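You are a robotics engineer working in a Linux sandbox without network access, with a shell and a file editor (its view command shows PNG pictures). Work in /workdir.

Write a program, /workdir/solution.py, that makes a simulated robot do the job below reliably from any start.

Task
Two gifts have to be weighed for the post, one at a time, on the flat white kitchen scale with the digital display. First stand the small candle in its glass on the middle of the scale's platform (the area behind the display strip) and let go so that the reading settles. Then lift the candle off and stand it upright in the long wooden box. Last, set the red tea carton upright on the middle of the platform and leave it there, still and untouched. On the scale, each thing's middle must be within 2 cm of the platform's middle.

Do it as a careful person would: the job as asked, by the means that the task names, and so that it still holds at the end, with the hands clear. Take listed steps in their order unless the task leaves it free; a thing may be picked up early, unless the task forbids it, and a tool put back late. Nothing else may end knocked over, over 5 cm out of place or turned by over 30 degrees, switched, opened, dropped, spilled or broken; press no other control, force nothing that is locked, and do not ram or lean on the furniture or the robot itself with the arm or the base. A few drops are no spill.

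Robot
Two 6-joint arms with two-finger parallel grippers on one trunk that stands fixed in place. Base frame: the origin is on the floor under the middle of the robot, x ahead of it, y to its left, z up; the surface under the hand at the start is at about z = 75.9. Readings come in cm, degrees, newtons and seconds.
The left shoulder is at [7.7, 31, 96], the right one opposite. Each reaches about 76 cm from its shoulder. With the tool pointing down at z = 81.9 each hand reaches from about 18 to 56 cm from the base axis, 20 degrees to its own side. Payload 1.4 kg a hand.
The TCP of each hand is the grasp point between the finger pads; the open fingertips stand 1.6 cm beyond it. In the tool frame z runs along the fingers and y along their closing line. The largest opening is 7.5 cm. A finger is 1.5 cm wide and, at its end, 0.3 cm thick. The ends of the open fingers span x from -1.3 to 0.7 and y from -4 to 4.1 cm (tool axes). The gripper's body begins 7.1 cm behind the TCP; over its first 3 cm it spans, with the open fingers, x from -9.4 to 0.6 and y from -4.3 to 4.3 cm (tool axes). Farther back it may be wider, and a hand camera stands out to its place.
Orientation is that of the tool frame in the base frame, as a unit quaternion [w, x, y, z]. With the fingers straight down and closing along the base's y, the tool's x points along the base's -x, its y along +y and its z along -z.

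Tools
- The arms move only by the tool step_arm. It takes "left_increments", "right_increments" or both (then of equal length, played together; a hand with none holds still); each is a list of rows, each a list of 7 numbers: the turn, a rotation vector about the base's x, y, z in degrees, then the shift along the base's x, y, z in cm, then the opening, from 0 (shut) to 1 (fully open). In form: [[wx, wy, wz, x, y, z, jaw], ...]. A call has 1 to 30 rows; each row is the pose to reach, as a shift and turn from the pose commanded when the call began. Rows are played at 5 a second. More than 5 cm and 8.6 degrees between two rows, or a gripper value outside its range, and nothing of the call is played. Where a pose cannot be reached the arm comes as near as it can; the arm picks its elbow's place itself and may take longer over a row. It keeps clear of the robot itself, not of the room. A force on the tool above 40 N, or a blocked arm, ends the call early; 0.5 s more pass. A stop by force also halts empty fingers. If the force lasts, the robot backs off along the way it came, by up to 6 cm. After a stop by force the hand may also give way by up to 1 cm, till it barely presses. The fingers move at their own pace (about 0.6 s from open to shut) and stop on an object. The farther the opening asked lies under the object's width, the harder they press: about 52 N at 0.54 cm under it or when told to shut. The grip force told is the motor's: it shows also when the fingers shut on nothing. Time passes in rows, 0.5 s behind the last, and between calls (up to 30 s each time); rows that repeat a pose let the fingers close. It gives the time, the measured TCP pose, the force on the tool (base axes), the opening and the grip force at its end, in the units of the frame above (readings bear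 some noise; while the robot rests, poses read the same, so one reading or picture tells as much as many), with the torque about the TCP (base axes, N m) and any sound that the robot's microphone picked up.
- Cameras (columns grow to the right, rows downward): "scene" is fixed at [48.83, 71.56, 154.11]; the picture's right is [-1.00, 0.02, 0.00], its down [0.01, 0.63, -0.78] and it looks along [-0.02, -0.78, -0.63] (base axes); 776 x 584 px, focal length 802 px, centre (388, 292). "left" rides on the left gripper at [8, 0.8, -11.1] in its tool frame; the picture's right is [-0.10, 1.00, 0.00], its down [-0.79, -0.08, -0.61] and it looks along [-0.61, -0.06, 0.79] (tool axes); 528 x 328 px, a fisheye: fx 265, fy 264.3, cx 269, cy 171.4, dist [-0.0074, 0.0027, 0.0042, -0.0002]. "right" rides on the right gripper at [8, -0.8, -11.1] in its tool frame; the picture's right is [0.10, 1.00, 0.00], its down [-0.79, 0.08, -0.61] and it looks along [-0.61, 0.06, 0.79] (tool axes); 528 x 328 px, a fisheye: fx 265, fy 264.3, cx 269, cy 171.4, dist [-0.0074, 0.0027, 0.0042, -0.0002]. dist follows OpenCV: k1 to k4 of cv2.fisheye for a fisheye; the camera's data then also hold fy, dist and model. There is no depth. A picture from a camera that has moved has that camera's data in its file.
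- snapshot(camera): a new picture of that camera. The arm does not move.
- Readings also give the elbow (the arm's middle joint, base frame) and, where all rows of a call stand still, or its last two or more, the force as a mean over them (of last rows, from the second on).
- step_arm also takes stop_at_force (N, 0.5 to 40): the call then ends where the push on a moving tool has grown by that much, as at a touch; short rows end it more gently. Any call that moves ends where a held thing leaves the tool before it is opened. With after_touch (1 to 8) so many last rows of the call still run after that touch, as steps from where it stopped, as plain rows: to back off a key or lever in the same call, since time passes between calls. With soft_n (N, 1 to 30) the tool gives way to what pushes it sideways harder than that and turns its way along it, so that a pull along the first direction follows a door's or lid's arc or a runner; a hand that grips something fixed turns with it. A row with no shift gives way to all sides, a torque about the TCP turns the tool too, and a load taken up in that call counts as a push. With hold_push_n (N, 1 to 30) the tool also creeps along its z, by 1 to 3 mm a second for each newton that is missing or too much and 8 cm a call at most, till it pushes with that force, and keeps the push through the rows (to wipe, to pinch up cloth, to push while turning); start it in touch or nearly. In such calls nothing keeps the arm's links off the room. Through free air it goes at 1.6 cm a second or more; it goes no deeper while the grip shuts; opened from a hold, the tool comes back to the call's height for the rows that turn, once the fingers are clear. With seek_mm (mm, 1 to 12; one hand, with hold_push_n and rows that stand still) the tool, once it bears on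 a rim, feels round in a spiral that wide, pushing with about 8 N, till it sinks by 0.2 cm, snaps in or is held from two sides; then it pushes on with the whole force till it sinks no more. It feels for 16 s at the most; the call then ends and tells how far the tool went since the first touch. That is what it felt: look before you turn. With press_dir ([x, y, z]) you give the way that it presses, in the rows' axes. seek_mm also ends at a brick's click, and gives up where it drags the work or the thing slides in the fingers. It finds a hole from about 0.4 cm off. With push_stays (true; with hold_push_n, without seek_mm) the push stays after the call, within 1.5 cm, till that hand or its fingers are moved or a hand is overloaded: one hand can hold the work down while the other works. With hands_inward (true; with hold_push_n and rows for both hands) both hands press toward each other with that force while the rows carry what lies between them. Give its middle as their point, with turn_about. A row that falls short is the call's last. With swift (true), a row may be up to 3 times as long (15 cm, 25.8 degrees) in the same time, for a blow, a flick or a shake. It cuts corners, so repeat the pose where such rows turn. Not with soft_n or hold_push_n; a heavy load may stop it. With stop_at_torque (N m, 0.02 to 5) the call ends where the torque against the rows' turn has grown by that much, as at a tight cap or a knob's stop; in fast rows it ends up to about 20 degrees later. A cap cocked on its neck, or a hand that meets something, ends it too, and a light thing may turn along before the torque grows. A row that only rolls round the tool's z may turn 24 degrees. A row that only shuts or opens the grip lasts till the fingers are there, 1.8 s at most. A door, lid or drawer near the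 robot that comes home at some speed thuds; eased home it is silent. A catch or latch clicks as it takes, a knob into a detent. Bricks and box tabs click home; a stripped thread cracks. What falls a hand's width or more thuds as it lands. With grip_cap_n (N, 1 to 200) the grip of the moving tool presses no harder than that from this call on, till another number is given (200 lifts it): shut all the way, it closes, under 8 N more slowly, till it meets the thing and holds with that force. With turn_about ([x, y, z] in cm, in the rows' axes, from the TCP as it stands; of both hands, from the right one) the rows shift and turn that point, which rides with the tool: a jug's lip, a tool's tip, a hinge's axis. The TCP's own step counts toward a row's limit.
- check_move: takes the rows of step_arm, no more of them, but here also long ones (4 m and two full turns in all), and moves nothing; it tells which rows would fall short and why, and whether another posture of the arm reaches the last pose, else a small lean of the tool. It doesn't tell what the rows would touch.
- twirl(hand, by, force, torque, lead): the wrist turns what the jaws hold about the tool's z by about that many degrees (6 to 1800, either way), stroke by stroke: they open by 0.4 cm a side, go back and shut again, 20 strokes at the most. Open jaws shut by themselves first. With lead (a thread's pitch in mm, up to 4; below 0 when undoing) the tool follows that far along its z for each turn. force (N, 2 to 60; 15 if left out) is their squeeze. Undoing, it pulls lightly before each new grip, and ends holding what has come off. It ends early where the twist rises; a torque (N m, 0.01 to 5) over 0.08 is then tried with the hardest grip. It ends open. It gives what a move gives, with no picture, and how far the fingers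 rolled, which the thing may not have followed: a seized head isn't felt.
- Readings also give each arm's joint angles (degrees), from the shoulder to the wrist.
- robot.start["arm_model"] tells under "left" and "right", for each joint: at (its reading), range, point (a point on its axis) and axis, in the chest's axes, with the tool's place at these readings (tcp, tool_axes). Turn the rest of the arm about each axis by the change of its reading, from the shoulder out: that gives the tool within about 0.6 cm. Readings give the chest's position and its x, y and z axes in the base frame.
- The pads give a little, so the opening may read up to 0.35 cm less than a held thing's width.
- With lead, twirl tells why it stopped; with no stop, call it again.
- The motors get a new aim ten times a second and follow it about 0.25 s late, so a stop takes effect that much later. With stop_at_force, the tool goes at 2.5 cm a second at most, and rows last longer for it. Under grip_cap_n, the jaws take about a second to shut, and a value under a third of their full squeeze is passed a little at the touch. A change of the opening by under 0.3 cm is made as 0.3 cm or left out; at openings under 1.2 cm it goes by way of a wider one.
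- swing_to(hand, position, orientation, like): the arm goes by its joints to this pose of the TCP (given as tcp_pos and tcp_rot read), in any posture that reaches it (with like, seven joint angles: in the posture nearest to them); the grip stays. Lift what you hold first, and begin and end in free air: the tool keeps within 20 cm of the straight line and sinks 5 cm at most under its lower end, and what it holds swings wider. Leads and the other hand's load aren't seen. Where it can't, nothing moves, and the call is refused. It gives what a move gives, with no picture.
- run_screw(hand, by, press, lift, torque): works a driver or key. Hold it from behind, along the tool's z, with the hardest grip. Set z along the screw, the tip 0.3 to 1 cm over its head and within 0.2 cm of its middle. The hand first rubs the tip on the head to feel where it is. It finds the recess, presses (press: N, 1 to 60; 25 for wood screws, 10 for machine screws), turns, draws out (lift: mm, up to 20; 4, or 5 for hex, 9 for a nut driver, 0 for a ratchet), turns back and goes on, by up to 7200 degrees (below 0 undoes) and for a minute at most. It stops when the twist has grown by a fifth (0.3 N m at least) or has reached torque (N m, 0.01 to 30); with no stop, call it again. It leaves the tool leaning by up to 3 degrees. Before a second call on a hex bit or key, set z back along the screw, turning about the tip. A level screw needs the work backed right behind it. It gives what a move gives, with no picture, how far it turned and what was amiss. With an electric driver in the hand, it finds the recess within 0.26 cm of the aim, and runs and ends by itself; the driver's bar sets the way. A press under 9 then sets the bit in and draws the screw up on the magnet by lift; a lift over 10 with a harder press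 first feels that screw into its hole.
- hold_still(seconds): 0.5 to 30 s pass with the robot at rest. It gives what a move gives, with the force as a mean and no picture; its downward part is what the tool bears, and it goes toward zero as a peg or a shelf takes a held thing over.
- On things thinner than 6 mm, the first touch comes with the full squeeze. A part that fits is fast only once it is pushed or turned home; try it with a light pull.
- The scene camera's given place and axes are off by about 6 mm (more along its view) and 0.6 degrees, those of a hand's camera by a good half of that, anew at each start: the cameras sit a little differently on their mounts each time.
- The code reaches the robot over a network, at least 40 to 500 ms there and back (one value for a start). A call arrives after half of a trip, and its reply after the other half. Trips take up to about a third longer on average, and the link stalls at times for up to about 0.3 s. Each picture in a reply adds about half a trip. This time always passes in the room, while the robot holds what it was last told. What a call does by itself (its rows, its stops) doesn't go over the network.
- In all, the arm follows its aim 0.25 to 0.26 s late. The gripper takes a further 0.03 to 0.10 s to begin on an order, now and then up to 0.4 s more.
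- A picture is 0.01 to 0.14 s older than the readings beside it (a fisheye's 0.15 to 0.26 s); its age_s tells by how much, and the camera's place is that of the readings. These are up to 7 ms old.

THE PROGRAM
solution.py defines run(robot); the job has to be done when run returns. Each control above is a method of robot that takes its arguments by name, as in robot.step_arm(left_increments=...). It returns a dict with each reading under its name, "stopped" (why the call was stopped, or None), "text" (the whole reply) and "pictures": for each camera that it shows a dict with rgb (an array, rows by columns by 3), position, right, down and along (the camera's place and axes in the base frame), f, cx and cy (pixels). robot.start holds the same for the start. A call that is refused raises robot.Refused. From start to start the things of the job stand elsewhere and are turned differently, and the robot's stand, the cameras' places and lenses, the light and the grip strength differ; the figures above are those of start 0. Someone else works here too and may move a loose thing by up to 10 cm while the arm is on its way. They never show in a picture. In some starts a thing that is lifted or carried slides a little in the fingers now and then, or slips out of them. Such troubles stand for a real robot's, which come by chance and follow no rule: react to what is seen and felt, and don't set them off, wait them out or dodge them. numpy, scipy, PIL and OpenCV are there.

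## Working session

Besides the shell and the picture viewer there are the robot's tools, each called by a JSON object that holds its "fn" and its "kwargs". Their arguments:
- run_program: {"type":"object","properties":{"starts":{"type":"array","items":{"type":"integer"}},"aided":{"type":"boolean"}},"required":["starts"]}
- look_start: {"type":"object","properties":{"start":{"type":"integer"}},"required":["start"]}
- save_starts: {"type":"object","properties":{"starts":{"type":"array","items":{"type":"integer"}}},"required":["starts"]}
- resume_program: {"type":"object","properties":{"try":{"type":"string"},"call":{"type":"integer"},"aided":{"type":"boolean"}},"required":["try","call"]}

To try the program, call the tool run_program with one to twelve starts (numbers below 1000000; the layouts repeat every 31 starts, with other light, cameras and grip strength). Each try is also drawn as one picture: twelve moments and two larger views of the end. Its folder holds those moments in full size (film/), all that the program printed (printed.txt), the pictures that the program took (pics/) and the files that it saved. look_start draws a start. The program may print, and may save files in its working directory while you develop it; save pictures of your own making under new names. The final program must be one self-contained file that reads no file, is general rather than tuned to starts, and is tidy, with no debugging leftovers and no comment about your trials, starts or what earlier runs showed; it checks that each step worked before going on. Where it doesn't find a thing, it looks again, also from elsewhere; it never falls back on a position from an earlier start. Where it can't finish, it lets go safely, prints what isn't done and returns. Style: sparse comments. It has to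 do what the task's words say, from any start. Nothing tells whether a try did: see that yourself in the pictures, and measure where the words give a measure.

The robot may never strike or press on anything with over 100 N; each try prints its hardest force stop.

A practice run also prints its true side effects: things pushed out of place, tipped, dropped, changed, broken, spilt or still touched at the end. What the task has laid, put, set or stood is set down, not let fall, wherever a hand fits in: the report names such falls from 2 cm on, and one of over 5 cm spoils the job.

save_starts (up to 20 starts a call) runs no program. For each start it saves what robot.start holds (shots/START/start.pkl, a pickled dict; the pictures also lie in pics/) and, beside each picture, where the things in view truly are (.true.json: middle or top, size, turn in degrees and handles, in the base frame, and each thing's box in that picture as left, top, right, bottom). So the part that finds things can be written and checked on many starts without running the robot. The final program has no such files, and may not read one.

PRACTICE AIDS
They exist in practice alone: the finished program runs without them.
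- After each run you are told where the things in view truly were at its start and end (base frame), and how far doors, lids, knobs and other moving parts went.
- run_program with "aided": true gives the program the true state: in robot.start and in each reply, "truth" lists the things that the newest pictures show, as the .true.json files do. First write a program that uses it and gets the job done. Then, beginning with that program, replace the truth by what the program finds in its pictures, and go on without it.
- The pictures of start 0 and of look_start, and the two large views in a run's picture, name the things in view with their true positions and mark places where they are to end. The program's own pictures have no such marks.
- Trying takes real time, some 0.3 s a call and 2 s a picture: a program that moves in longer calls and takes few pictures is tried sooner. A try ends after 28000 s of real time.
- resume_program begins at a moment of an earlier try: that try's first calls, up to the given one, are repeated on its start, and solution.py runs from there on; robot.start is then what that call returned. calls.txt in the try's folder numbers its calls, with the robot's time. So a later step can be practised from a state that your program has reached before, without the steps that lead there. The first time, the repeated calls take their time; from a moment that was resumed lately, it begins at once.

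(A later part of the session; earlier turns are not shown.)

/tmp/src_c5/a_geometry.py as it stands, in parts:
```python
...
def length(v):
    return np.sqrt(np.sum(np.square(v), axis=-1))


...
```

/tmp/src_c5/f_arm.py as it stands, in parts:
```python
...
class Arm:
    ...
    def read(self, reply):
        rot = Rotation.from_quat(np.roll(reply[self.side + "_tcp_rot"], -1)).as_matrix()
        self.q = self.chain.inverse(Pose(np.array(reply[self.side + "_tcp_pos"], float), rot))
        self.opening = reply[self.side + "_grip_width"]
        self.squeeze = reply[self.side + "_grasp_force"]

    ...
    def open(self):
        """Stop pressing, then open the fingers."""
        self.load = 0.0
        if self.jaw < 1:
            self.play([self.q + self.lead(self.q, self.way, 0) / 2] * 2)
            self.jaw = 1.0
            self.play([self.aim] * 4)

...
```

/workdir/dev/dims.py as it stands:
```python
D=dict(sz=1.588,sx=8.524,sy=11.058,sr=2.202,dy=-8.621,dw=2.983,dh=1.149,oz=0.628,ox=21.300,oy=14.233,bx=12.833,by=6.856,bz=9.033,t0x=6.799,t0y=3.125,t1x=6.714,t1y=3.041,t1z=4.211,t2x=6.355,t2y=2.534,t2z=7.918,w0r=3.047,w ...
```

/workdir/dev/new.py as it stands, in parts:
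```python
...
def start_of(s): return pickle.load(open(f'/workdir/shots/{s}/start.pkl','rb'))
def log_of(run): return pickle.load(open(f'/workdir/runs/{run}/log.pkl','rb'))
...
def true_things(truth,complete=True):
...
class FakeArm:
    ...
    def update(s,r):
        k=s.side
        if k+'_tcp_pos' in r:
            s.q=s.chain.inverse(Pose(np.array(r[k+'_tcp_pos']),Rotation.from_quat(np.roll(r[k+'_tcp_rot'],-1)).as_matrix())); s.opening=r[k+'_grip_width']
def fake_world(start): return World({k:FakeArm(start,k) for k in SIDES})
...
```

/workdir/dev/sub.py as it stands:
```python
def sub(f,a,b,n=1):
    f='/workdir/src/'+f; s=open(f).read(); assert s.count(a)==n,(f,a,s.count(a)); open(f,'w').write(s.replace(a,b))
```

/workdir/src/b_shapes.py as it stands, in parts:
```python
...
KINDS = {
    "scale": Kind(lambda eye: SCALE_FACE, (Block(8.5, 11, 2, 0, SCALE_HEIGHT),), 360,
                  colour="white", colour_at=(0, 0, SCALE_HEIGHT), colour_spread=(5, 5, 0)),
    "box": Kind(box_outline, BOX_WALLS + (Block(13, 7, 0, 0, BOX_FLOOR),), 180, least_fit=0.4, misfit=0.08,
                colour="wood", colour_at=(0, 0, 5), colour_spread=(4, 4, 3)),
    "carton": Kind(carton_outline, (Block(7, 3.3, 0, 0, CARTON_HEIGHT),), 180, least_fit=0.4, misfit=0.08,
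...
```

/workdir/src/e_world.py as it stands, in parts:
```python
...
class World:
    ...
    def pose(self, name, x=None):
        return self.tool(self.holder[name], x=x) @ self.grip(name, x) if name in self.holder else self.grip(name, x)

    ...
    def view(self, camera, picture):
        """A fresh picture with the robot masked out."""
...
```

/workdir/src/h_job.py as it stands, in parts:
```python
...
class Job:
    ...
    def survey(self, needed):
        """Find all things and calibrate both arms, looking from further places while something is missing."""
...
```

View /tmp/m.png

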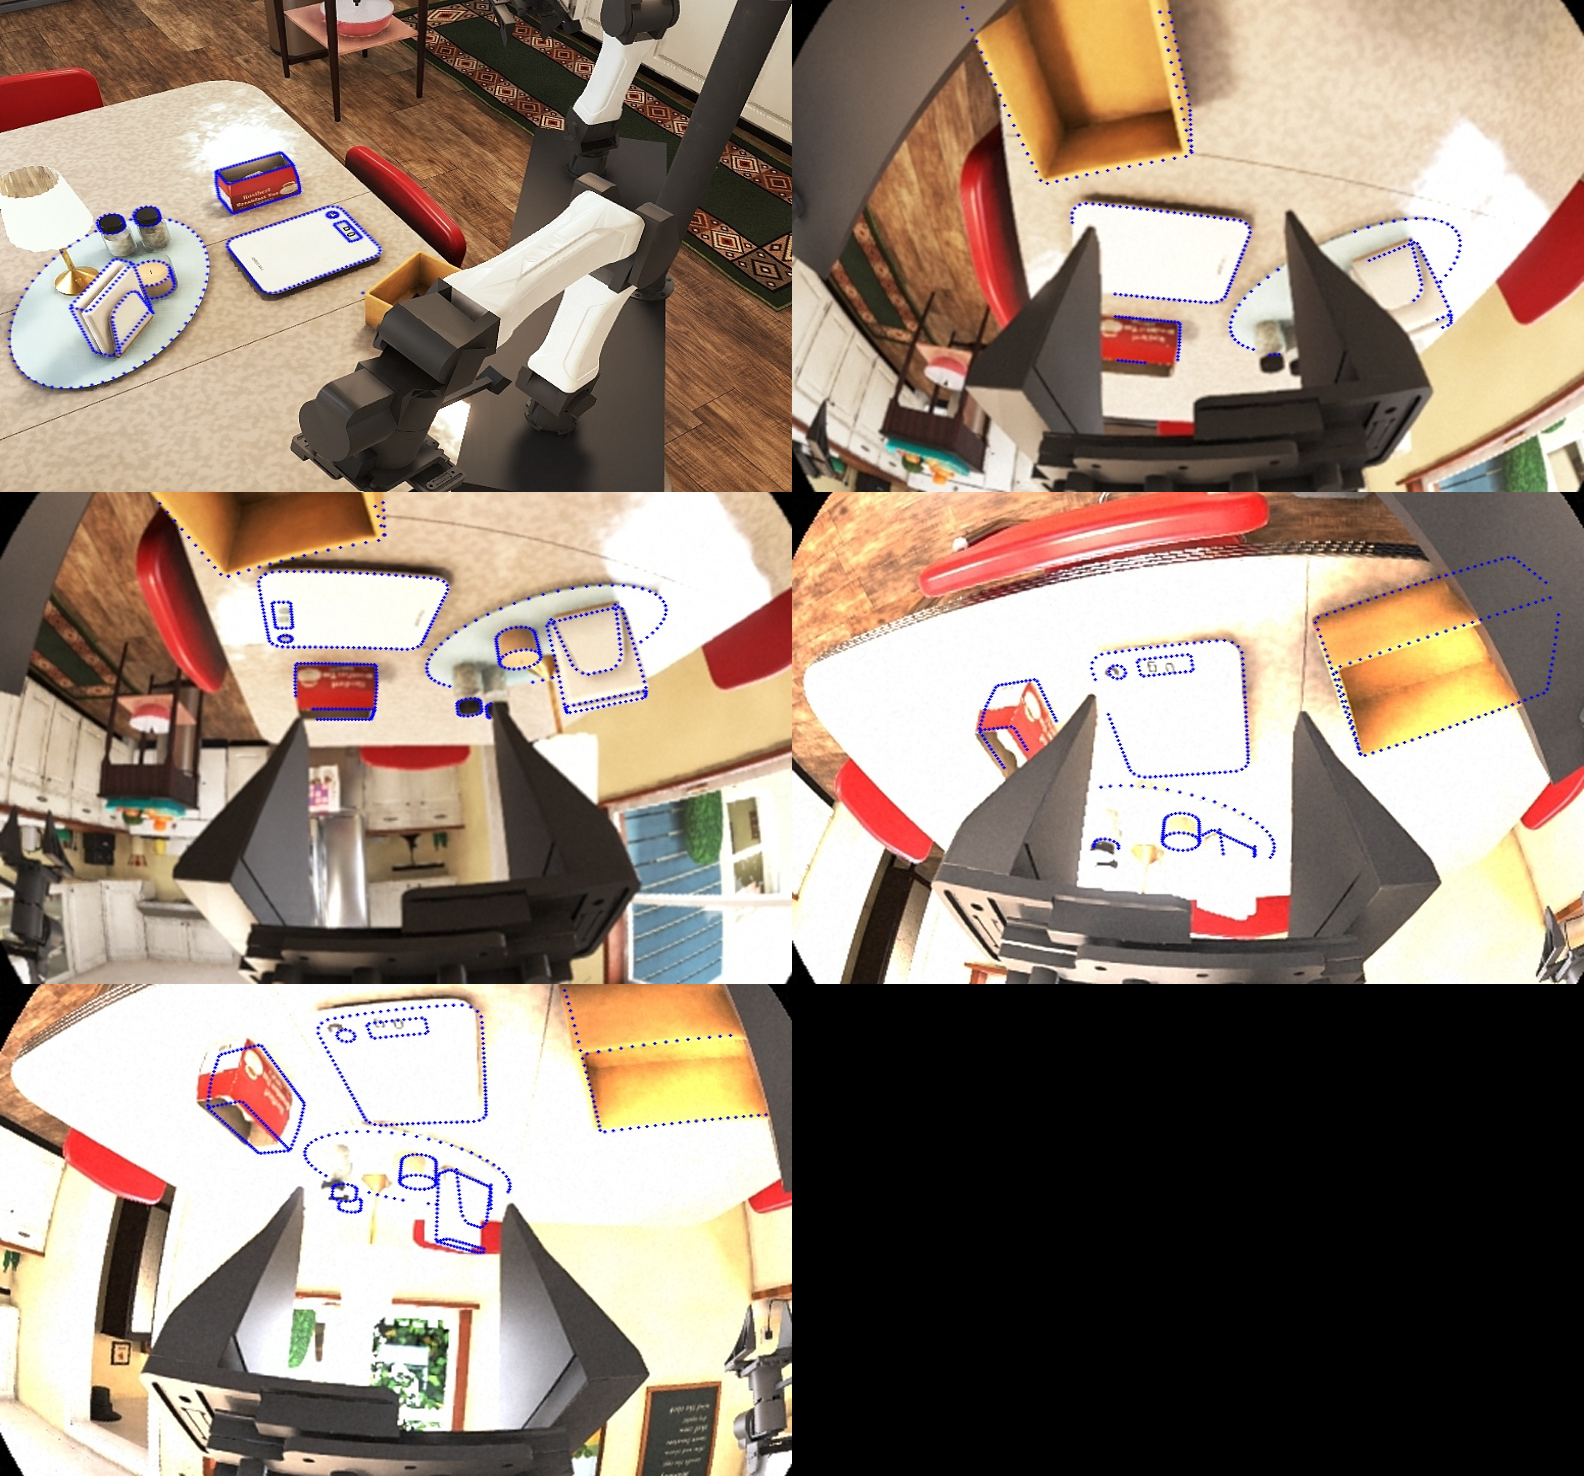

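```bash
cd /workdir; cat src/c_camera.py; ls dev shots | head -80; cat dev/replay.py
```

```text
# ---------------------------------------------------------------- pictures

def sample(image, uv):
    flat = np.asarray(uv, np.float32).reshape(-1, 2)
    padded = np.vstack([flat, np.zeros((512 - len(flat) % 512, 2), np.float32)]).reshape(-1, 512, 2)
    values = cv2.remap(image, padded, None, cv2.INTER_LINEAR, borderMode=cv2.BORDER_CONSTANT)
    return values.reshape(-1, *image.shape[2:])[:len(flat)].reshape(*np.shape(uv)[:-1], *image.shape[2:])


class View:
    """A picture, the camera's pose, and which of its pixels the robot leaves free."""

    def __init__(self, name, picture):
        self.name = name
        self.rgb = np.asarray(picture["rgb"], np.uint8)
        self.lab = cv2.cvtColor(self.rgb.astype(np.float32) / 255, cv2.COLOR_RGB2Lab)
        u, _, vt = np.linalg.svd(np.c_[picture["right"], picture["down"], picture["along"]])
        self.given = self.pose = Pose(np.array(picture["position"], float), u @ vt)
        self.focal = np.array([picture["f"], picture.get("fy", picture["f"])])
        self.centre = np.array([picture["cx"], picture["cy"]]) - 0.5
        self.lens = np.r_[picture["dist"][::-1], 1] if picture.get("model") == "fisheye" else None
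        self.free = np.zeros(self.rgb.shape[:2], np.uint8)
        self.free[3:-3, 3:-3] = 1
        if self.lens is not None:
            rows, cols = np.indices(self.free.shape)
            self.free[np.hypot(cols - self.centre[0], rows - self.centre[1]) > 0.98 * self.focal[0]] = 0
        self.cache = {}

    def posed(self, pose):
        other = copy.copy(self)
        other.pose = pose
        return other

    def project(self, points):
        q = self.pose.local(points)
        if self.lens is None:
            return q[..., :2] / np.maximum(q[..., 2:], 1e-2) * self.focal + self.centre
        off_axis = length(q[..., :2]) + 1e-9
        angle = np.arctan2(off_axis, q[..., 2])
        bent = angle * np.polyval(self.lens, np.minimum(angle, 1.5) ** 2)
        return q[..., :2] * (bent / off_axis)[..., None] * self.focal + self.centre

    def slopes(self, points):
        """Pixels per cm along each base axis: points by 2 by 3."""
        uv = self.project(points)
        return np.stack([(self.project(points + 0.01 * e) - uv) / 0.01 for e in np.eye(3)], -1)

    def pixels_per_cm(self, point):
        return self.focal[0] / length(point - self.pose.pos)

    def cover(self, mask, corners, margin=0):
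        """Clear the pixels of a convex solid."""
        corners = corners[self.pose.local(corners)[:, 2] > 0.5]
        if len(corners) > 2:
            hull = cv2.convexHull(np.clip(self.project(corners), -4000, 4000).round().astype(np.int32))
            cv2.fillConvexPoly(mask, hull, 0)
            if margin:
                cv2.polylines(mask, [hull], True, 0, 2 * margin)

    def edges(self, rows):
        """Pixels and outward normals of an outline."""
        uv = self.project(rows[:, :3])
        along = unit(self.project(rows[:, :3] + 0.05 * rows[:, 3:6]) - uv)
        normal = np.c_[-along[:, 1], along[:, 0]]
        normal[np.sum(normal * (uv - self.project(rows[:, 6:9])), -1) < 0] *= -1
        return uv, normal

    def contrast(self, uv, normal, tint, blur):
        """Height of the colour step across each edge point, in Lab units."""
        blur = float(np.clip(2 ** (round(2 * np.log2(blur)) / 2), 1, 11))
        if blur not in self.cache:
            soft = cv2.GaussianBlur(self.lab, (0, 0), blur) * (blur * 2.5 / 8)
            self.cache[blur] = cv2.Sobel(soft, -1, 1, 0), cv2.Sobel(soft, -1, 0, 1)
        gx, gy = (sample(g, uv) for g in self.cache[blur])
        nx, ny = normal[..., :1].astype(np.float32), normal[..., 1:].astype(np.float32)
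        across, along = gx * nx + gy * ny, gy * nx - gx * ny
        tint = tint.astype(np.float32)
        signed = -np.sum(across * tint, -1) - np.abs(np.sum(along * tint, -1))
        return np.maximum(np.where(tint.any(-1), signed, length(across) - length(along)), 0)

    def colour(self, name):
        """Mask of the pixels that may have this colour."""
        if name not in self.cache:
            light, a, b = cv2.split(cv2.GaussianBlur(self.lab, (0, 0), 1.5))
            chroma, hue = np.hypot(a, b), np.degrees(np.arctan2(b, a))
            self.cache[name] = {
                "white": (light > 45) & (chroma < 22),
                "wood": (chroma > 20) & (hue > 50) & (hue < 108),
                "red": (chroma > 25) & (hue > 10) & (hue < 52),
                "wax": (light > 30) & (chroma > 7) & (chroma < 55) & (hue > 40) & (hue < 115),
                "black": light < 50,
            }[name].astype(np.float32)
        return self.cache[name]


def sureness(contrast):
    return contrast / (contrast + 6)


dev:
base.py
build.sh
cam.py
dims.py
e1.py
e2.py
e3.py
ev.py
final.sh
fit0.py
kin.py
lag.py
lib.py
margins.py
mk.sh
new.py
replay.py
s.sh
sub.py
tail.py
tr.py

shots:
0
1
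10
11
12
13
14
15
16
17
18
19
2
20
21
22
23
24
25
26
27
28
29
3
30
31
32
33
34
35
36
37
38
39
4
5
6
7
8
9
"""replay.py RUN : runs the try's own solution.py on its logged replies"""
import os; os.environ["OMP_NUM_THREADS"]=os.environ["OPENBLAS_NUM_THREADS"]="1"
import sys,pickle,numpy as np
run=sys.argv[1]; L=pickle.load(open(f'/workdir/runs/{run}/log.pkl','rb')); os.makedirs('/tmp/rp',exist_ok=True); os.chdir('/tmp/rp')
G={}; exec(compile(open(f'/workdir/runs/{run}/solution.py').read(),'sol','exec'),G)
class Fake:
    start=L[0][1]; Refused=KeyError; i=0
    def __getattr__(s,k):
        def call(**kw):
            Fake.i+=1; assert L[Fake.i][0]==k,(Fake.i,k); return L[Fake.i][1]
        return call
if __name__=='__main__':
    job=G['Job'](G['Spy'](Fake()))
    try: job.do()
    except Exception:
        tb=sys.exc_info()[2]
        while tb.tb_next and tb.tb_frame.f_code.co_name!='rough_fit': tb=tb.tb_next
        v=tb.tb_frame.f_locals; print(Fake.i,sys.exc_info()[1],np.isfinite(v['slopes']).all(),np.isfinite(v['root']).all(),np.abs(v['slopes']).max(),np.abs(v['root']).max())
        pickle.dump(v['slopes'].reshape(-1,len(v['x']))@v['root'],open('/tmp/svd.pkl','wb'))
```

{"fn": "save_starts", "kwargs": {"starts": [300,301,302,303,304,305,306,307,308,309,310,311,312,313,314,315,316,317,318,319]}}

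```text
shots/300: start.pkl, pics/000_scene.true.json, pics/000_right.true.json, pics/000_left.true.json
shots/301: start.pkl, pics/000_scene.true.json, pics/000_right.true.json, pics/000_left.true.json
shots/302: start.pkl, pics/000_scene.true.json, pics/000_right.true.json, pics/000_left.true.json
shots/303: start.pkl, pics/000_scene.true.json, pics/000_right.true.json, pics/000_left.true.json
shots/304: start.pkl, pics/000_scene.true.json, pics/000_right.true.json, pics/000_left.true.json
shots/305: start.pkl, pics/000_scene.true.json, pics/000_right.true.json, pics/000_left.true.json
shots/306: start.pkl, pics/000_scene.true.json, pics/000_right.true.json, pics/000_left.true.json
shots/307: start.pkl, pics/000_scene.true.json, pics/000_right.true.json, pics/000_left.true.json
shots/308: start.pkl, pics/000_scene.true.json, pics/000_right.true.json, pics/000_left.true.json
shots/309: start.pkl, pics/000_scene.true.json, pics/000_right.true.json, pics/000_left.true.json
shots/310: start.pkl, pics/000_scene.true.json, pics/000_right.true.json, pics/000_left.true.json
shots/311: start.pkl, pics/000_scene.true.json, pics/000_right.true.json, pics/000_left.true.json
shots/312: start.pkl, pics/000_scene.true.json, pics/000_right.true.json, pics/000_left.true.json
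shots/313: start.pkl, pics/000_scene.true.json, pics/000_right.true.json, pics/000_left.true.json
shots/314: start.pkl, pics/000_scene.true.json, pics/000_right.true.json, pics/000_left.true.json
shots/315: start.pkl, pics/000_scene.true.json, pics/000_right.true.json, pics/000_left.true.json
shots/316: start.pkl, pics/000_scene.true.json, pics/000_right.true.json, pics/000_left.true.json
shots/317: start.pkl, pics/000_scene.true.json, pics/000_right.true.json, pics/000_left.true.json
shots/318: start.pkl, pics/000_scene.true.json, pics/000_right.true.json, pics/000_left.true.json
shots/319: start.pkl, pics/000_scene.true.json, pics/000_right.true.json, pics/000_left.true.json
```

{"fn": "save_starts", "kwargs": {"starts": [320,321,322,323,324,325,326,327,328,329,330,331,332,333,334,335,336,337,338,339]}}

```text
shots/320: start.pkl, pics/000_scene.true.json, pics/000_right.true.json, pics/000_left.true.json
shots/321: start.pkl, pics/000_scene.true.json, pics/000_right.true.json, pics/000_left.true.json
shots/322: start.pkl, pics/000_scene.true.json, pics/000_right.true.json, pics/000_left.true.json
shots/323: start.pkl, pics/000_scene.true.json, pics/000_right.true.json, pics/000_left.true.json
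shots/324: start.pkl, pics/000_scene.true.json, pics/000_right.true.json, pics/000_left.true.json
shots/325: start.pkl, pics/000_scene.true.json, pics/000_right.true.json, pics/000_left.true.json
shots/326: start.pkl, pics/000_scene.true.json, pics/000_right.true.json, pics/000_left.true.json
shots/327: start.pkl, pics/000_scene.true.json, pics/000_right.true.json, pics/000_left.true.json
shots/328: start.pkl, pics/000_scene.true.json, pics/000_right.true.json, pics/000_left.true.json
shots/329: start.pkl, pics/000_scene.true.json, pics/000_right.true.json, pics/000_left.true.json
shots/330: start.pkl, pics/000_scene.true.json, pics/000_right.true.json, pics/000_left.true.json
shots/331: start.pkl, pics/000_scene.true.json, pics/000_right.true.json, pics/000_left.true.json
shots/332: start.pkl, pics/000_scene.true.json, pics/000_right.true.json, pics/000_left.true.json
shots/333: start.pkl, pics/000_scene.true.json, pics/000_right.true.json, pics/000_left.true.json
shots/334: start.pkl, pics/000_scene.true.json, pics/000_right.true.json, pics/000_left.true.json
shots/335: start.pkl, pics/000_scene.true.json, pics/000_right.true.json, pics/000_left.true.json
shots/336: start.pkl, pics/000_scene.true.json, pics/000_right.true.json, pics/000_left.true.json
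shots/337: start.pkl, pics/000_scene.true.json, pics/000_right.true.json, pics/000_left.true.json
shots/338: start.pkl, pics/000_scene.true.json, pics/000_right.true.json, pics/000_left.true.json
shots/339: start.pkl, pics/000_scene.true.json, pics/000_right.true.json, pics/000_left.true.json
```

{"fn": "save_starts", "kwargs": {"starts": [340,341,342,343,344,345,346,347,348,349,350,351,352,353,354,355,356,357,358,359]}}

```text
shots/340: start.pkl, pics/000_scene.true.json, pics/000_right.true.json, pics/000_left.true.json
shots/341: start.pkl, pics/000_scene.true.json, pics/000_right.true.json, pics/000_left.true.json
shots/342: start.pkl, pics/000_scene.true.json, pics/000_right.true.json, pics/000_left.true.json
shots/343: start.pkl, pics/000_scene.true.json, pics/000_right.true.json, pics/000_left.true.json
shots/344: start.pkl, pics/000_scene.true.json, pics/000_right.true.json, pics/000_left.true.json
shots/345: start.pkl, pics/000_scene.true.json, pics/000_right.true.json, pics/000_left.true.json
shots/346: start.pkl, pics/000_scene.true.json, pics/000_right.true.json, pics/000_left.true.json
shots/347: start.pkl, pics/000_scene.true.json, pics/000_right.true.json, pics/000_left.true.json
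shots/348: start.pkl, pics/000_scene.true.json, pics/000_right.true.json, pics/000_left.true.json
shots/349: start.pkl, pics/000_scene.true.json, pics/000_right.true.json, pics/000_left.true.json
shots/350: start.pkl, pics/000_scene.true.json, pics/000_right.true.json, pics/000_left.true.json
shots/351: start.pkl, pics/000_scene.true.json, pics/000_right.true.json, pics/000_left.true.json
shots/352: start.pkl, pics/000_scene.true.json, pics/000_right.true.json, pics/000_left.true.json
shots/353: start.pkl, pics/000_scene.true.json, pics/000_right.true.json, pics/000_left.true.json
shots/354: start.pkl, pics/000_scene.true.json, pics/000_right.true.json, pics/000_left.true.json
shots/355: start.pkl, pics/000_scene.true.json, pics/000_right.true.json, pics/000_left.true.json
shots/356: start.pkl, pics/000_scene.true.json, pics/000_right.true.json, pics/000_left.true.json
shots/357: start.pkl, pics/000_scene.true.json, pics/000_right.true.json, pics/000_left.true.json
shots/358: start.pkl, pics/000_scene.true.json, pics/000_right.true.json, pics/000_left.true.json
shots/359: start.pkl, pics/000_scene.true.json, pics/000_right.true.json, pics/000_left.true.json
```

{"fn": "save_starts", "kwargs": {"starts": [360,361,362,363,364,365,366,367,368,369,370,371,372,373,374,375,376,377,378,379]}}

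```text
shots/360: start.pkl, pics/000_scene.true.json, pics/000_right.true.json, pics/000_left.true.json
shots/361: start.pkl, pics/000_scene.true.json, pics/000_right.true.json, pics/000_left.true.json
shots/362: start.pkl, pics/000_scene.true.json, pics/000_right.true.json, pics/000_left.true.json
shots/363: start.pkl, pics/000_scene.true.json, pics/000_right.true.json, pics/000_left.true.json
shots/364: start.pkl, pics/000_scene.true.json, pics/000_right.true.json, pics/000_left.true.json
shots/365: start.pkl, pics/000_scene.true.json, pics/000_right.true.json, pics/000_left.true.json
shots/366: start.pkl, pics/000_scene.true.json, pics/000_right.true.json, pics/000_left.true.json
shots/367: start.pkl, pics/000_scene.true.json, pics/000_right.true.json, pics/000_left.true.json
shots/368: start.pkl, pics/000_scene.true.json, pics/000_right.true.json, pics/000_left.true.json
shots/369: start.pkl, pics/000_scene.true.json, pics/000_right.true.json, pics/000_left.true.json
shots/370: start.pkl, pics/000_scene.true.json, pics/000_right.true.json, pics/000_left.true.json
shots/371: start.pkl, pics/000_scene.true.json, pics/000_right.true.json, pics/000_left.true.json
shots/372: start.pkl, pics/000_scene.true.json, pics/000_right.true.json, pics/000_left.true.json
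shots/373: start.pkl, pics/000_scene.true.json, pics/000_right.true.json, pics/000_left.true.json
shots/374: start.pkl, pics/000_scene.true.json, pics/000_right.true.json, pics/000_left.true.json
shots/375: start.pkl, pics/000_scene.true.json, pics/000_right.true.json, pics/000_left.true.json
shots/376: start.pkl, pics/000_scene.true.json, pics/000_right.true.json, pics/000_left.true.json
shots/377: start.pkl, pics/000_scene.true.json, pics/000_right.true.json, pics/000_left.true.json
shots/378: start.pkl, pics/000_scene.true.json, pics/000_right.true.json, pics/000_left.true.json
shots/379: start.pkl, pics/000_scene.true.json, pics/000_right.true.json, pics/000_left.true.json
```

{"fn": "save_starts", "kwargs": {"starts": [380,381,382,383,384,385,386,387,388,389,390,391,392,393,394,395,396,397,398,399]}}

```text
shots/380: start.pkl, pics/000_scene.true.json, pics/000_right.true.json, pics/000_left.true.json
shots/381: start.pkl, pics/000_scene.true.json, pics/000_right.true.json, pics/000_left.true.json
shots/382: start.pkl, pics/000_scene.true.json, pics/000_right.true.json, pics/000_left.true.json
shots/383: start.pkl, pics/000_scene.true.json, pics/000_right.true.json, pics/000_left.true.json
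shots/384: start.pkl, pics/000_scene.true.json, pics/000_right.true.json, pics/000_left.true.json
shots/385: start.pkl, pics/000_scene.true.json, pics/000_right.true.json, pics/000_left.true.json
shots/386: start.pkl, pics/000_scene.true.json, pics/000_right.true.json, pics/000_left.true.json
shots/387: start.pkl, pics/000_scene.true.json, pics/000_right.true.json, pics/000_left.true.json
shots/388: start.pkl, pics/000_scene.true.json, pics/000_right.true.json, pics/000_left.true.json
shots/389: start.pkl, pics/000_scene.true.json, pics/000_right.true.json, pics/000_left.true.json
shots/390: start.pkl, pics/000_scene.true.json, pics/000_right.true.json, pics/000_left.true.json
shots/391: start.pkl, pics/000_scene.true.json, pics/000_right.true.json, pics/000_left.true.json
shots/392: start.pkl, pics/000_scene.true.json, pics/000_right.true.json, pics/000_left.true.json
shots/393: start.pkl, pics/000_scene.true.json, pics/000_right.true.json, pics/000_left.true.json
shots/394: start.pkl, pics/000_scene.true.json, pics/000_right.true.json, pics/000_left.true.json
shots/395: start.pkl, pics/000_scene.true.json, pics/000_right.true.json, pics/000_left.true.json
shots/396: start.pkl, pics/000_scene.true.json, pics/000_right.true.json, pics/000_left.true.json
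shots/397: start.pkl, pics/000_scene.true.json, pics/000_right.true.json, pics/000_left.true.json
shots/398: start.pkl, pics/000_scene.true.json, pics/000_right.true.json, pics/000_left.true.json
shots/399: start.pkl, pics/000_scene.true.json, pics/000_right.true.json, pics/000_left.true.json
```

{"fn": "save_starts", "kwargs": {"starts": [400,401,402,403,404,405,406,407,408,409,410,411,412,413,414,415,416,417,418,419]}}

```text
shots/400: start.pkl, pics/000_scene.true.json, pics/000_right.true.json, pics/000_left.true.json
shots/401: start.pkl, pics/000_scene.true.json, pics/000_right.true.json, pics/000_left.true.json
shots/402: start.pkl, pics/000_scene.true.json, pics/000_right.true.json, pics/000_left.true.json
shots/403: start.pkl, pics/000_scene.true.json, pics/000_right.true.json, pics/000_left.true.json
shots/404: start.pkl, pics/000_scene.true.json, pics/000_right.true.json, pics/000_left.true.json
shots/405: start.pkl, pics/000_scene.true.json, pics/000_right.true.json, pics/000_left.true.json
shots/406: start.pkl, pics/000_scene.true.json, pics/000_right.true.json, pics/000_left.true.json
shots/407: start.pkl, pics/000_scene.true.json, pics/000_right.true.json, pics/000_left.true.json
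shots/408: start.pkl, pics/000_scene.true.json, pics/000_right.true.json, pics/000_left.true.json
shots/409: start.pkl, pics/000_scene.true.json, pics/000_right.true.json, pics/000_left.true.json
shots/410: start.pkl, pics/000_scene.true.json, pics/000_right.true.json, pics/000_left.true.json
shots/411: start.pkl, pics/000_scene.true.json, pics/000_right.true.json, pics/000_left.true.json
shots/412: start.pkl, pics/000_scene.true.json, pics/000_right.true.json, pics/000_left.true.json
shots/413: start.pkl, pics/000_scene.true.json, pics/000_right.true.json, pics/000_left.true.json
shots/414: start.pkl, pics/000_scene.true.json, pics/000_right.true.json, pics/000_left.true.json
shots/415: start.pkl, pics/000_scene.true.json, pics/000_right.true.json, pics/000_left.true.json
shots/416: start.pkl, pics/000_scene.true.json, pics/000_right.true.json, pics/000_left.true.json
shots/417: start.pkl, pics/000_scene.true.json, pics/000_right.true.json, pics/000_left.true.json
shots/418: start.pkl, pics/000_scene.true.json, pics/000_right.true.json, pics/000_left.true.json
shots/419: start.pkl, pics/000_scene.true.json, pics/000_right.true.json, pics/000_left.true.json
```

```bash
cd /workdir; cat > /tmp/expo.py <<'E'
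exec(open('/workdir/dev/new.py').read())
rows=[]
def stat(st):
    o=[]
    for c in ('scene','left','right'):
        im=np.asarray(st['pictures'][c]['rgb']); h=im.shape[0]
        o+= [(im.min(-1)>=248).mean(), np.percentile(im.mean(-1),80)]
    return o
for s in sorted(int(x) for x in os.listdir('shots')): rows.append([s,*stat(start_of(s))])
for r in sorted(glob.glob('runs/01[78]_*')): rows.append([int(r.split('start')[1]),*stat(log_of(os.path.basename(r))[0][1])])
R=np.array(rows); np.save('/tmp/expo.npy',R)
print(len(R),R[R[:,0]==121])
for k,n in enumerate(['scene blown','scene p80','left blown','left p80','right blown','right p80'],1):
    o=np.argsort(-R[:,k]); print(n,'pct',np.percentile(R[:,k],[5,25,50,75,90]),'top',[(int(R[i,0]),round(float(R[i,k]),2)) for i in o[:8]], 'low' ,[(int(R[i,0]),round(float(R[i,k]))) for i in o[-4:]] if 'p80' in n else '')
E
python /tmp/expo.py
```

```text
184 [[121.     0.01 199.33   0.02 207.33   0.25 253.  ]]
scene blown pct [0.   0.   0.01 0.03 0.07] top [(13, 0.17), (398, 0.15), (381, 0.12), (105, 0.1), (105, 0.1), (363, 0.09), (380, 0.09), (308, 0.09)] low 
scene p80 pct [181.48 195.92 203.33 212.33 222.47] top [(398, 250.0), (13, 246.67), (105, 243.33), (105, 243.33), (308, 239.67), (23, 236.67), (326, 235.67), (312, 233.0)] low [(328, 172), (35, 171), (339, 166), (28, 159)]
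left blown pct [0.   0.   0.01 0.04 0.07] top [(370, 0.12), (410, 0.11), (1, 0.11), (369, 0.11), (408, 0.1), (308, 0.1), (415, 0.09), (398, 0.09)] low 
left p80 pct [169.07 187.25 200.5  211.33 222.73] top [(1, 246.0), (408, 246.0), (370, 244.67), (410, 242.0), (319, 241.0), (415, 237.33), (398, 236.67), (29, 234.33)] low [(376, 163), (318, 163), (38, 158), (321, 157)]
right blown pct [0.   0.   0.   0.03 0.06] top [(110, 0.32), (121, 0.25), (364, 0.11), (336, 0.1), (120, 0.1), (36, 0.1), (320, 0.08), (404, 0.08)] low 
right p80 pct [169.1  183.92 201.67 215.   227.  ] top [(110, 254.0), (121, 253.0), (303, 244.0), (1, 240.67), (111, 237.67), (118, 237.0), (408, 236.67), (368, 236.0)] low [(108, 159), (104, 157), (349, 150), (370, 129)]
```

```bash
cd /workdir; cp -r src /tmp/src_c6; cat > dev/surveys.py <<'E'
exec(open('/workdir/dev/new.py').read())
def note(*a): NOTES.append(a)
NOTES=[]
def survey_of(run,n=5):
    L=log_of(run); w=fake_world(L[0][1]); views=[]; truth=list(L[0][1].get('truth',[]))
    for k,r in L[1:]:
        for a in w.arms.values():
            if k!='snapshot': a.update(r)
        truth+=r.get('truth',[])
        if k=='snapshot':
            c=r['kw']['camera']
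            if views and views[-1].name==c and c!='scene' and np.abs(views[-1].q-w.arms[c].q).max()<2: views.pop()
            if len(views)==n: break
            views.append(w.view(c,r['pictures'][c]))
        elif k=='step_arm' and len(views)==n: break
    return w,views,true_things(truth)
def one(run,n=5):
    NOTES.clear()
    w,views,T=survey_of(run,n); w.survey(views)
    ref=w.pose('scale').pos[:2]-T['scale'][:2] if 'scale' in w.things else 0
    ev={a[0].split(' in ')[0][5:]:a[1][0] for a in NOTES if str(a[0]).startswith('find')}
    out=[]
    for name in KINDS:
        if name not in w.things: out.append(f'{name[:4]}:MISSING({ev[name]:.2f})'); continue
        e=min(length(w.pose(name).pos[:2]-T[m][:2]-ref) for m in ([name] if 'shaker' not in name else ['shaker','second shaker']))
        out.append(f'{name[:4]}:{e:.1f}{"!" if e>1.5 else ""}({ev[name]:.2f})')
    return run+' '+' '.join(out)+'  seen '+''.join(str(len(v.matches)) for v in views)
if __name__=='__main__':
    from multiprocessing import Pool
    with Pool(2) as p:
        for l in p.imap(one,[os.path.basename(r) for r in sys.argv[1:]]): print(l,flush=True)
E
time python dev/surveys.py runs/017_* runs/018_* | tee /tmp/sv_old.txt
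```

```text
017_start100 scal:0.0(1.63) box:0.4(1.45) cart:0.2(1.86) tray:0.4(0.55) lamp:0.5(0.70) shak:0.3(1.74) seco:0.5(0.99) napk:1.3(0.89) cand:0.3(1.17)  seen 96969
017_start101 scal:0.0(1.91) box:0.3(1.47) cart:0.1(1.57) tray:0.1(0.67) lamp:0.1(0.63) shak:0.1(0.91) seco:0.2(0.63) napk:0.3(0.76) cand:0.1(0.96)  seen 95957
017_start102 scal:0.0(2.37) box:0.4(1.35) cart:0.1(1.54) tray:0.2(1.18) lamp:0.2(0.95) shak:0.2(1.91) seco:0.2(1.80) napk:0.4(0.49) cand:0.1(1.37)  seen 95869
017_start103 scal:0.0(2.38) box:0.4(1.26) cart:0.1(1.55) tray:0.1(0.99) lamp:0.1(0.99) shak:0.2(2.05) seco:0.2(1.91) napk:MISSING(0.14) cand:0.1(1.18)  seen 86878
017_start104 scal:0.0(1.54) box:0.1(1.56) cart:0.1(1.37) tray:0.1(0.63) lamp:0.2(0.74) shak:0.0(0.84) seco:0.2(0.41) napk:1.0(0.89) cand:0.0(1.30)  seen 86968multiprocessing.pool.RemoteTraceback: 
"""
Traceback (most recent call last):
  File "/workdir/dev/surveys.py", line 25, in one
    e=min(length(w.pose(name).pos[:2]-T[m][:2]-ref) for m in ([name] if 'shaker' not in name else ['shaker','second shaker']))
  File "/workdir/dev/surveys.py", line 25, in <genexpr>
    e=min(length(w.pose(name).pos[:2]-T[m][:2]-ref) for m in ([name] if 'shaker' not in name else ['shaker','second shaker']))
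                                      ~^^^
KeyError: 'box'
"""

The above exception was the direct cause of the following exception:

Traceback (most recent call last):
  File "/workdir/dev/surveys.py", line 31, in <module>
    for l in p.imap(one,[os.path.basename(r) for r in sys.argv[1:]]): print(l,flush=True)
             ~~~~~~^^^^^^^^^^^^^^^^^^^^^^^^^^^^^^^^^^^^^^^^^^^^^^^^^
KeyError: 'box'

real	1m14.757s
user	2m26.142s
sys	0m1.023s
```

```bash
cd /workdir; python - <<'E'
exec(open('dev/sub.py').read())
s=open('dev/surveys.py').read()
s=s.replace("        e=min(","        if name not in T: out.append(f'{name[:4]}:?({ev[name]:.2f})'); continue\n        e=min(")
open('dev/surveys.py','w').write(s)
E
time python dev/surveys.py runs/017_* runs/018_* > /tmp/sv_old.txt; cut -c5- /tmp/sv_old.txt
```

```text
start100 scal:0.0(1.63) box:0.4(1.45) cart:0.2(1.86) tray:0.4(0.55) lamp:0.5(0.70) shak:0.3(1.74) seco:0.5(0.99) napk:1.3(0.89) cand:0.3(1.17)  seen 96969
start101 scal:0.0(1.91) box:0.3(1.47) cart:0.1(1.57) tray:0.1(0.67) lamp:0.1(0.63) shak:0.1(0.91) seco:0.2(0.63) napk:0.3(0.76) cand:0.1(0.96)  seen 95957
start102 scal:0.0(2.37) box:0.4(1.35) cart:0.1(1.54) tray:0.2(1.18) lamp:0.2(0.95) shak:0.2(1.91) seco:0.2(1.80) napk:0.4(0.49) cand:0.1(1.37)  seen 95869
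start103 scal:0.0(2.38) box:0.4(1.26) cart:0.1(1.55) tray:0.1(0.99) lamp:0.1(0.99) shak:0.2(2.05) seco:0.2(1.91) napk:MISSING(0.14) cand:0.1(1.18)  seen 86878
start104 scal:0.0(1.54) box:0.1(1.56) cart:0.1(1.37) tray:0.1(0.63) lamp:0.2(0.74) shak:0.0(0.84) seco:0.2(0.41) napk:1.0(0.89) cand:0.0(1.30)  seen 86968
start105 scal:0.0(2.02) box:?(1.26) cart:0.1(1.43) tray:0.2(1.17) lamp:0.2(0.83) shak:0.2(1.69) seco:0.1(1.49) napk:0.6(0.31) cand:0.1(1.12)  seen 95879
start106 scal:0.0(1.39) box:0.2(1.34) cart:0.1(1.43) tray:0.3(0.77) lamp:0.3(0.74) shak:0.2(1.26) seco:0.2(0.66) napk:0.6(0.82) cand:0.1(1.21)  seen 95979
start107 scal:0.0(2.24) box:0.1(1.39) cart:0.1(1.26) tray:0.2(0.95) lamp:0.3(0.79) shak:0.2(1.18) seco:0.3(1.16) napk:0.3(0.40) cand:0.2(0.92)  seen 74889
start108 scal:0.0(1.55) box:0.2(1.41) cart:0.1(1.58) tray:0.3(0.86) lamp:0.4(0.67) shak:0.2(1.35) seco:0.3(0.82) napk:0.4(0.84) cand:0.2(1.30)  seen 95968
start109 scal:0.0(2.38) box:0.3(1.43) cart:0.1(1.59) tray:0.1(1.23) lamp:0.2(1.02) shak:0.0(2.16) seco:0.1(2.07) napk:0.4(0.38) cand:0.0(1.41)  seen 97979
start110 scal:0.0(2.08) box:0.4(1.25) cart:0.3(1.29) tray:0.3(1.04) lamp:0.5(0.98) shak:0.4(1.47) seco:0.3(1.27) napk:0.7(0.39) cand:0.3(1.29)  seen 78979
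start111 scal:0.0(2.31) box:0.3(1.36) cart:0.3(1.34) tray:0.4(0.93) lamp:0.4(0.85) shak:0.3(1.80) seco:0.3(1.75) napk:19.7!(0.41) cand:0.3(1.09)  seen 74788
start101 scal:0.0(1.89) box:0.3(1.45) cart:0.1(1.55) tray:0.1(0.70) lamp:0.2(0.63) shak:0.0(0.89) seco:0.2(0.63) napk:0.3(0.75) cand:0.1(1.00)  seen 95957
start105 scal:0.0(2.00) box:?(1.30) cart:0.1(1.44) tray:0.2(1.15) lamp:0.2(0.83) shak:0.2(1.72) seco:0.1(1.44) napk:0.5(0.31) cand:0.1(1.07)  seen 95879
start112 scal:0.0(1.68) box:0.0(1.53) cart:0.1(1.56) tray:0.1(0.58) lamp:0.1(0.62) shak:0.0(1.20) seco:0.1(0.78) napk:0.5(0.77) cand:0.1(1.18)  seen 95968
start113 scal:0.0(1.70) box:0.2(1.29) cart:0.1(1.69) tray:0.1(0.85) lamp:0.4(0.78) shak:0.2(1.07) seco:0.1(0.76) napk:0.7(0.84) cand:0.1(1.43)  seen 96869
start114 scal:0.0(2.41) box:0.7(1.49) cart:0.2(1.54) tray:0.3(1.10) lamp:0.4(0.89) shak:0.3(2.13) seco:0.3(2.04) napk:1.4(0.37) cand:0.3(1.40)  seen 98979
start115 scal:0.0(1.23) box:0.4(1.50) cart:0.1(1.75) tray:0.3(0.58) lamp:0.3(0.66) shak:0.2(1.45) seco:0.3(0.89) napk:0.3(0.80) cand:0.3(1.05)  seen 96967
start116 scal:0.0(1.43) box:0.4(1.29) cart:0.2(1.41) tray:0.3(0.73) lamp:0.3(0.58) shak:0.2(1.26) seco:0.3(1.00) napk:0.4(0.66) cand:0.3(1.09)  seen 95959
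start117 scal:0.0(2.23) box:0.5(1.27) cart:0.1(1.51) tray:0.2(1.16) lamp:0.4(0.90) shak:0.3(1.92) seco:0.2(1.77) napk:0.5(0.49) cand:0.2(1.31)  seen 95879
start118 scal:0.0(2.31) box:0.3(1.36) cart:0.0(1.57) tray:0.1(1.04) lamp:0.3(0.79) shak:0.1(1.91) seco:0.1(1.75) napk:20.2!(0.35) cand:0.1(0.80)  seen 64868
start119 scal:0.0(2.13) box:0.1(1.55) cart:0.1(1.62) tray:0.2(0.55) lamp:1.0(0.65) shak:0.2(0.76) seco:0.3(0.62) napk:0.4(0.88) cand:0.2(1.23)  seen 96869
start120 scal:0.0(2.36) box:0.2(1.49) cart:0.2(1.48) tray:0.3(1.04) lamp:0.4(1.04) shak:0.2(1.93) seco:0.4(1.28) napk:0.3(0.53) cand:0.2(1.20)  seen 95899
start121 scal:0.0(0.98) box:0.5(0.53) cart:0.2(1.16) tray:0.1(0.41) lamp:MISSING(0.07) shak:0.1(1.38) seco:0.1(0.70) napk:0.6(0.51) cand:0.1(0.51)  seen 75861
real	5m26.661s
user	10m35.480s
sys	0m3.283s
```

```bash
cd /workdir; grep -h 'find napkins' runs/018_start118/dev.txt runs/017_start111/dev.txt runs/017_start103/dev.txt runs/018_start105/dev.txt | cut -c1-220; python - <<'E'
import cv2,numpy as np
ims=[cv2.resize(cv2.imread(f'/workdir/runs/018_start118/v{i:02d}.jpg'),(792,492) if i else (654,492)) for i in (0,2,3,4)]
ims[0]=np.pad(ims[0],((0,0),(0,138),(0,0)))
cv2.imwrite('/tmp/m.png',np.vstack([np.hstack(ims[i:i+2]) for i in (0,2)]))
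E
```

```text
[13 t28] find napkins in ['scene', 'left', 'left', 'right', 'right'] [  0.35  65.28 -27.15 166.83] [  0.31  65.8  -30.3   -5.25] [  0.27  74.72 -24.98  49.98]
[13 t28] find napkins in ['scene', 'left', 'left', 'right', 'right'] [  0.41  65.58 -26.77 168.4 ] [  0.31  83.95 -17.1   -1.57] [  0.25  75.32 -24.38  48.4 ]
[13 t28] find napkins in ['scene', 'left', 'left', 'right', 'right'] [  0.14  67.6  -27.15 176.83] [  0.09  73.75 -24.6   90.  ] [  0.08  66.17 -31.35  -1.55]
[23 t76] find napkins in ['scene', 'left', 'left', 'right', 'right', 'left', 'left', 'right', 'right'] [  0.68  82.97 -17.18  -4.2 ] [  0.65  82.82 -17.33 174.2 ] [  0.45  77.65 -27.38   4.22]
[13 t31] find napkins in ['scene', 'left', 'left', 'right', 'right'] [  0.31  81.7  -16.88   3.15] [  0.2   74.65 -24.15  53.17] [  0.17  79.38 -24.3   44.2 ]
[74 t195] find napkins in ['scene', 'left', 'left', 'right', 'right'] [  0.36  82.6  -16.8   -4.2 ] [  0.35  82.45 -16.95 173.15] [  0.2   79.22 -24.38  43.15]
[164 t421] find napkins in ['scene', 'left', 'left', 'right', 'right'] [  0.35  82.23 -16.8  173.15] [  0.18  79.   -24.23  44.2 ] [  0.16  74.2  -24.23  55.8 ]
```

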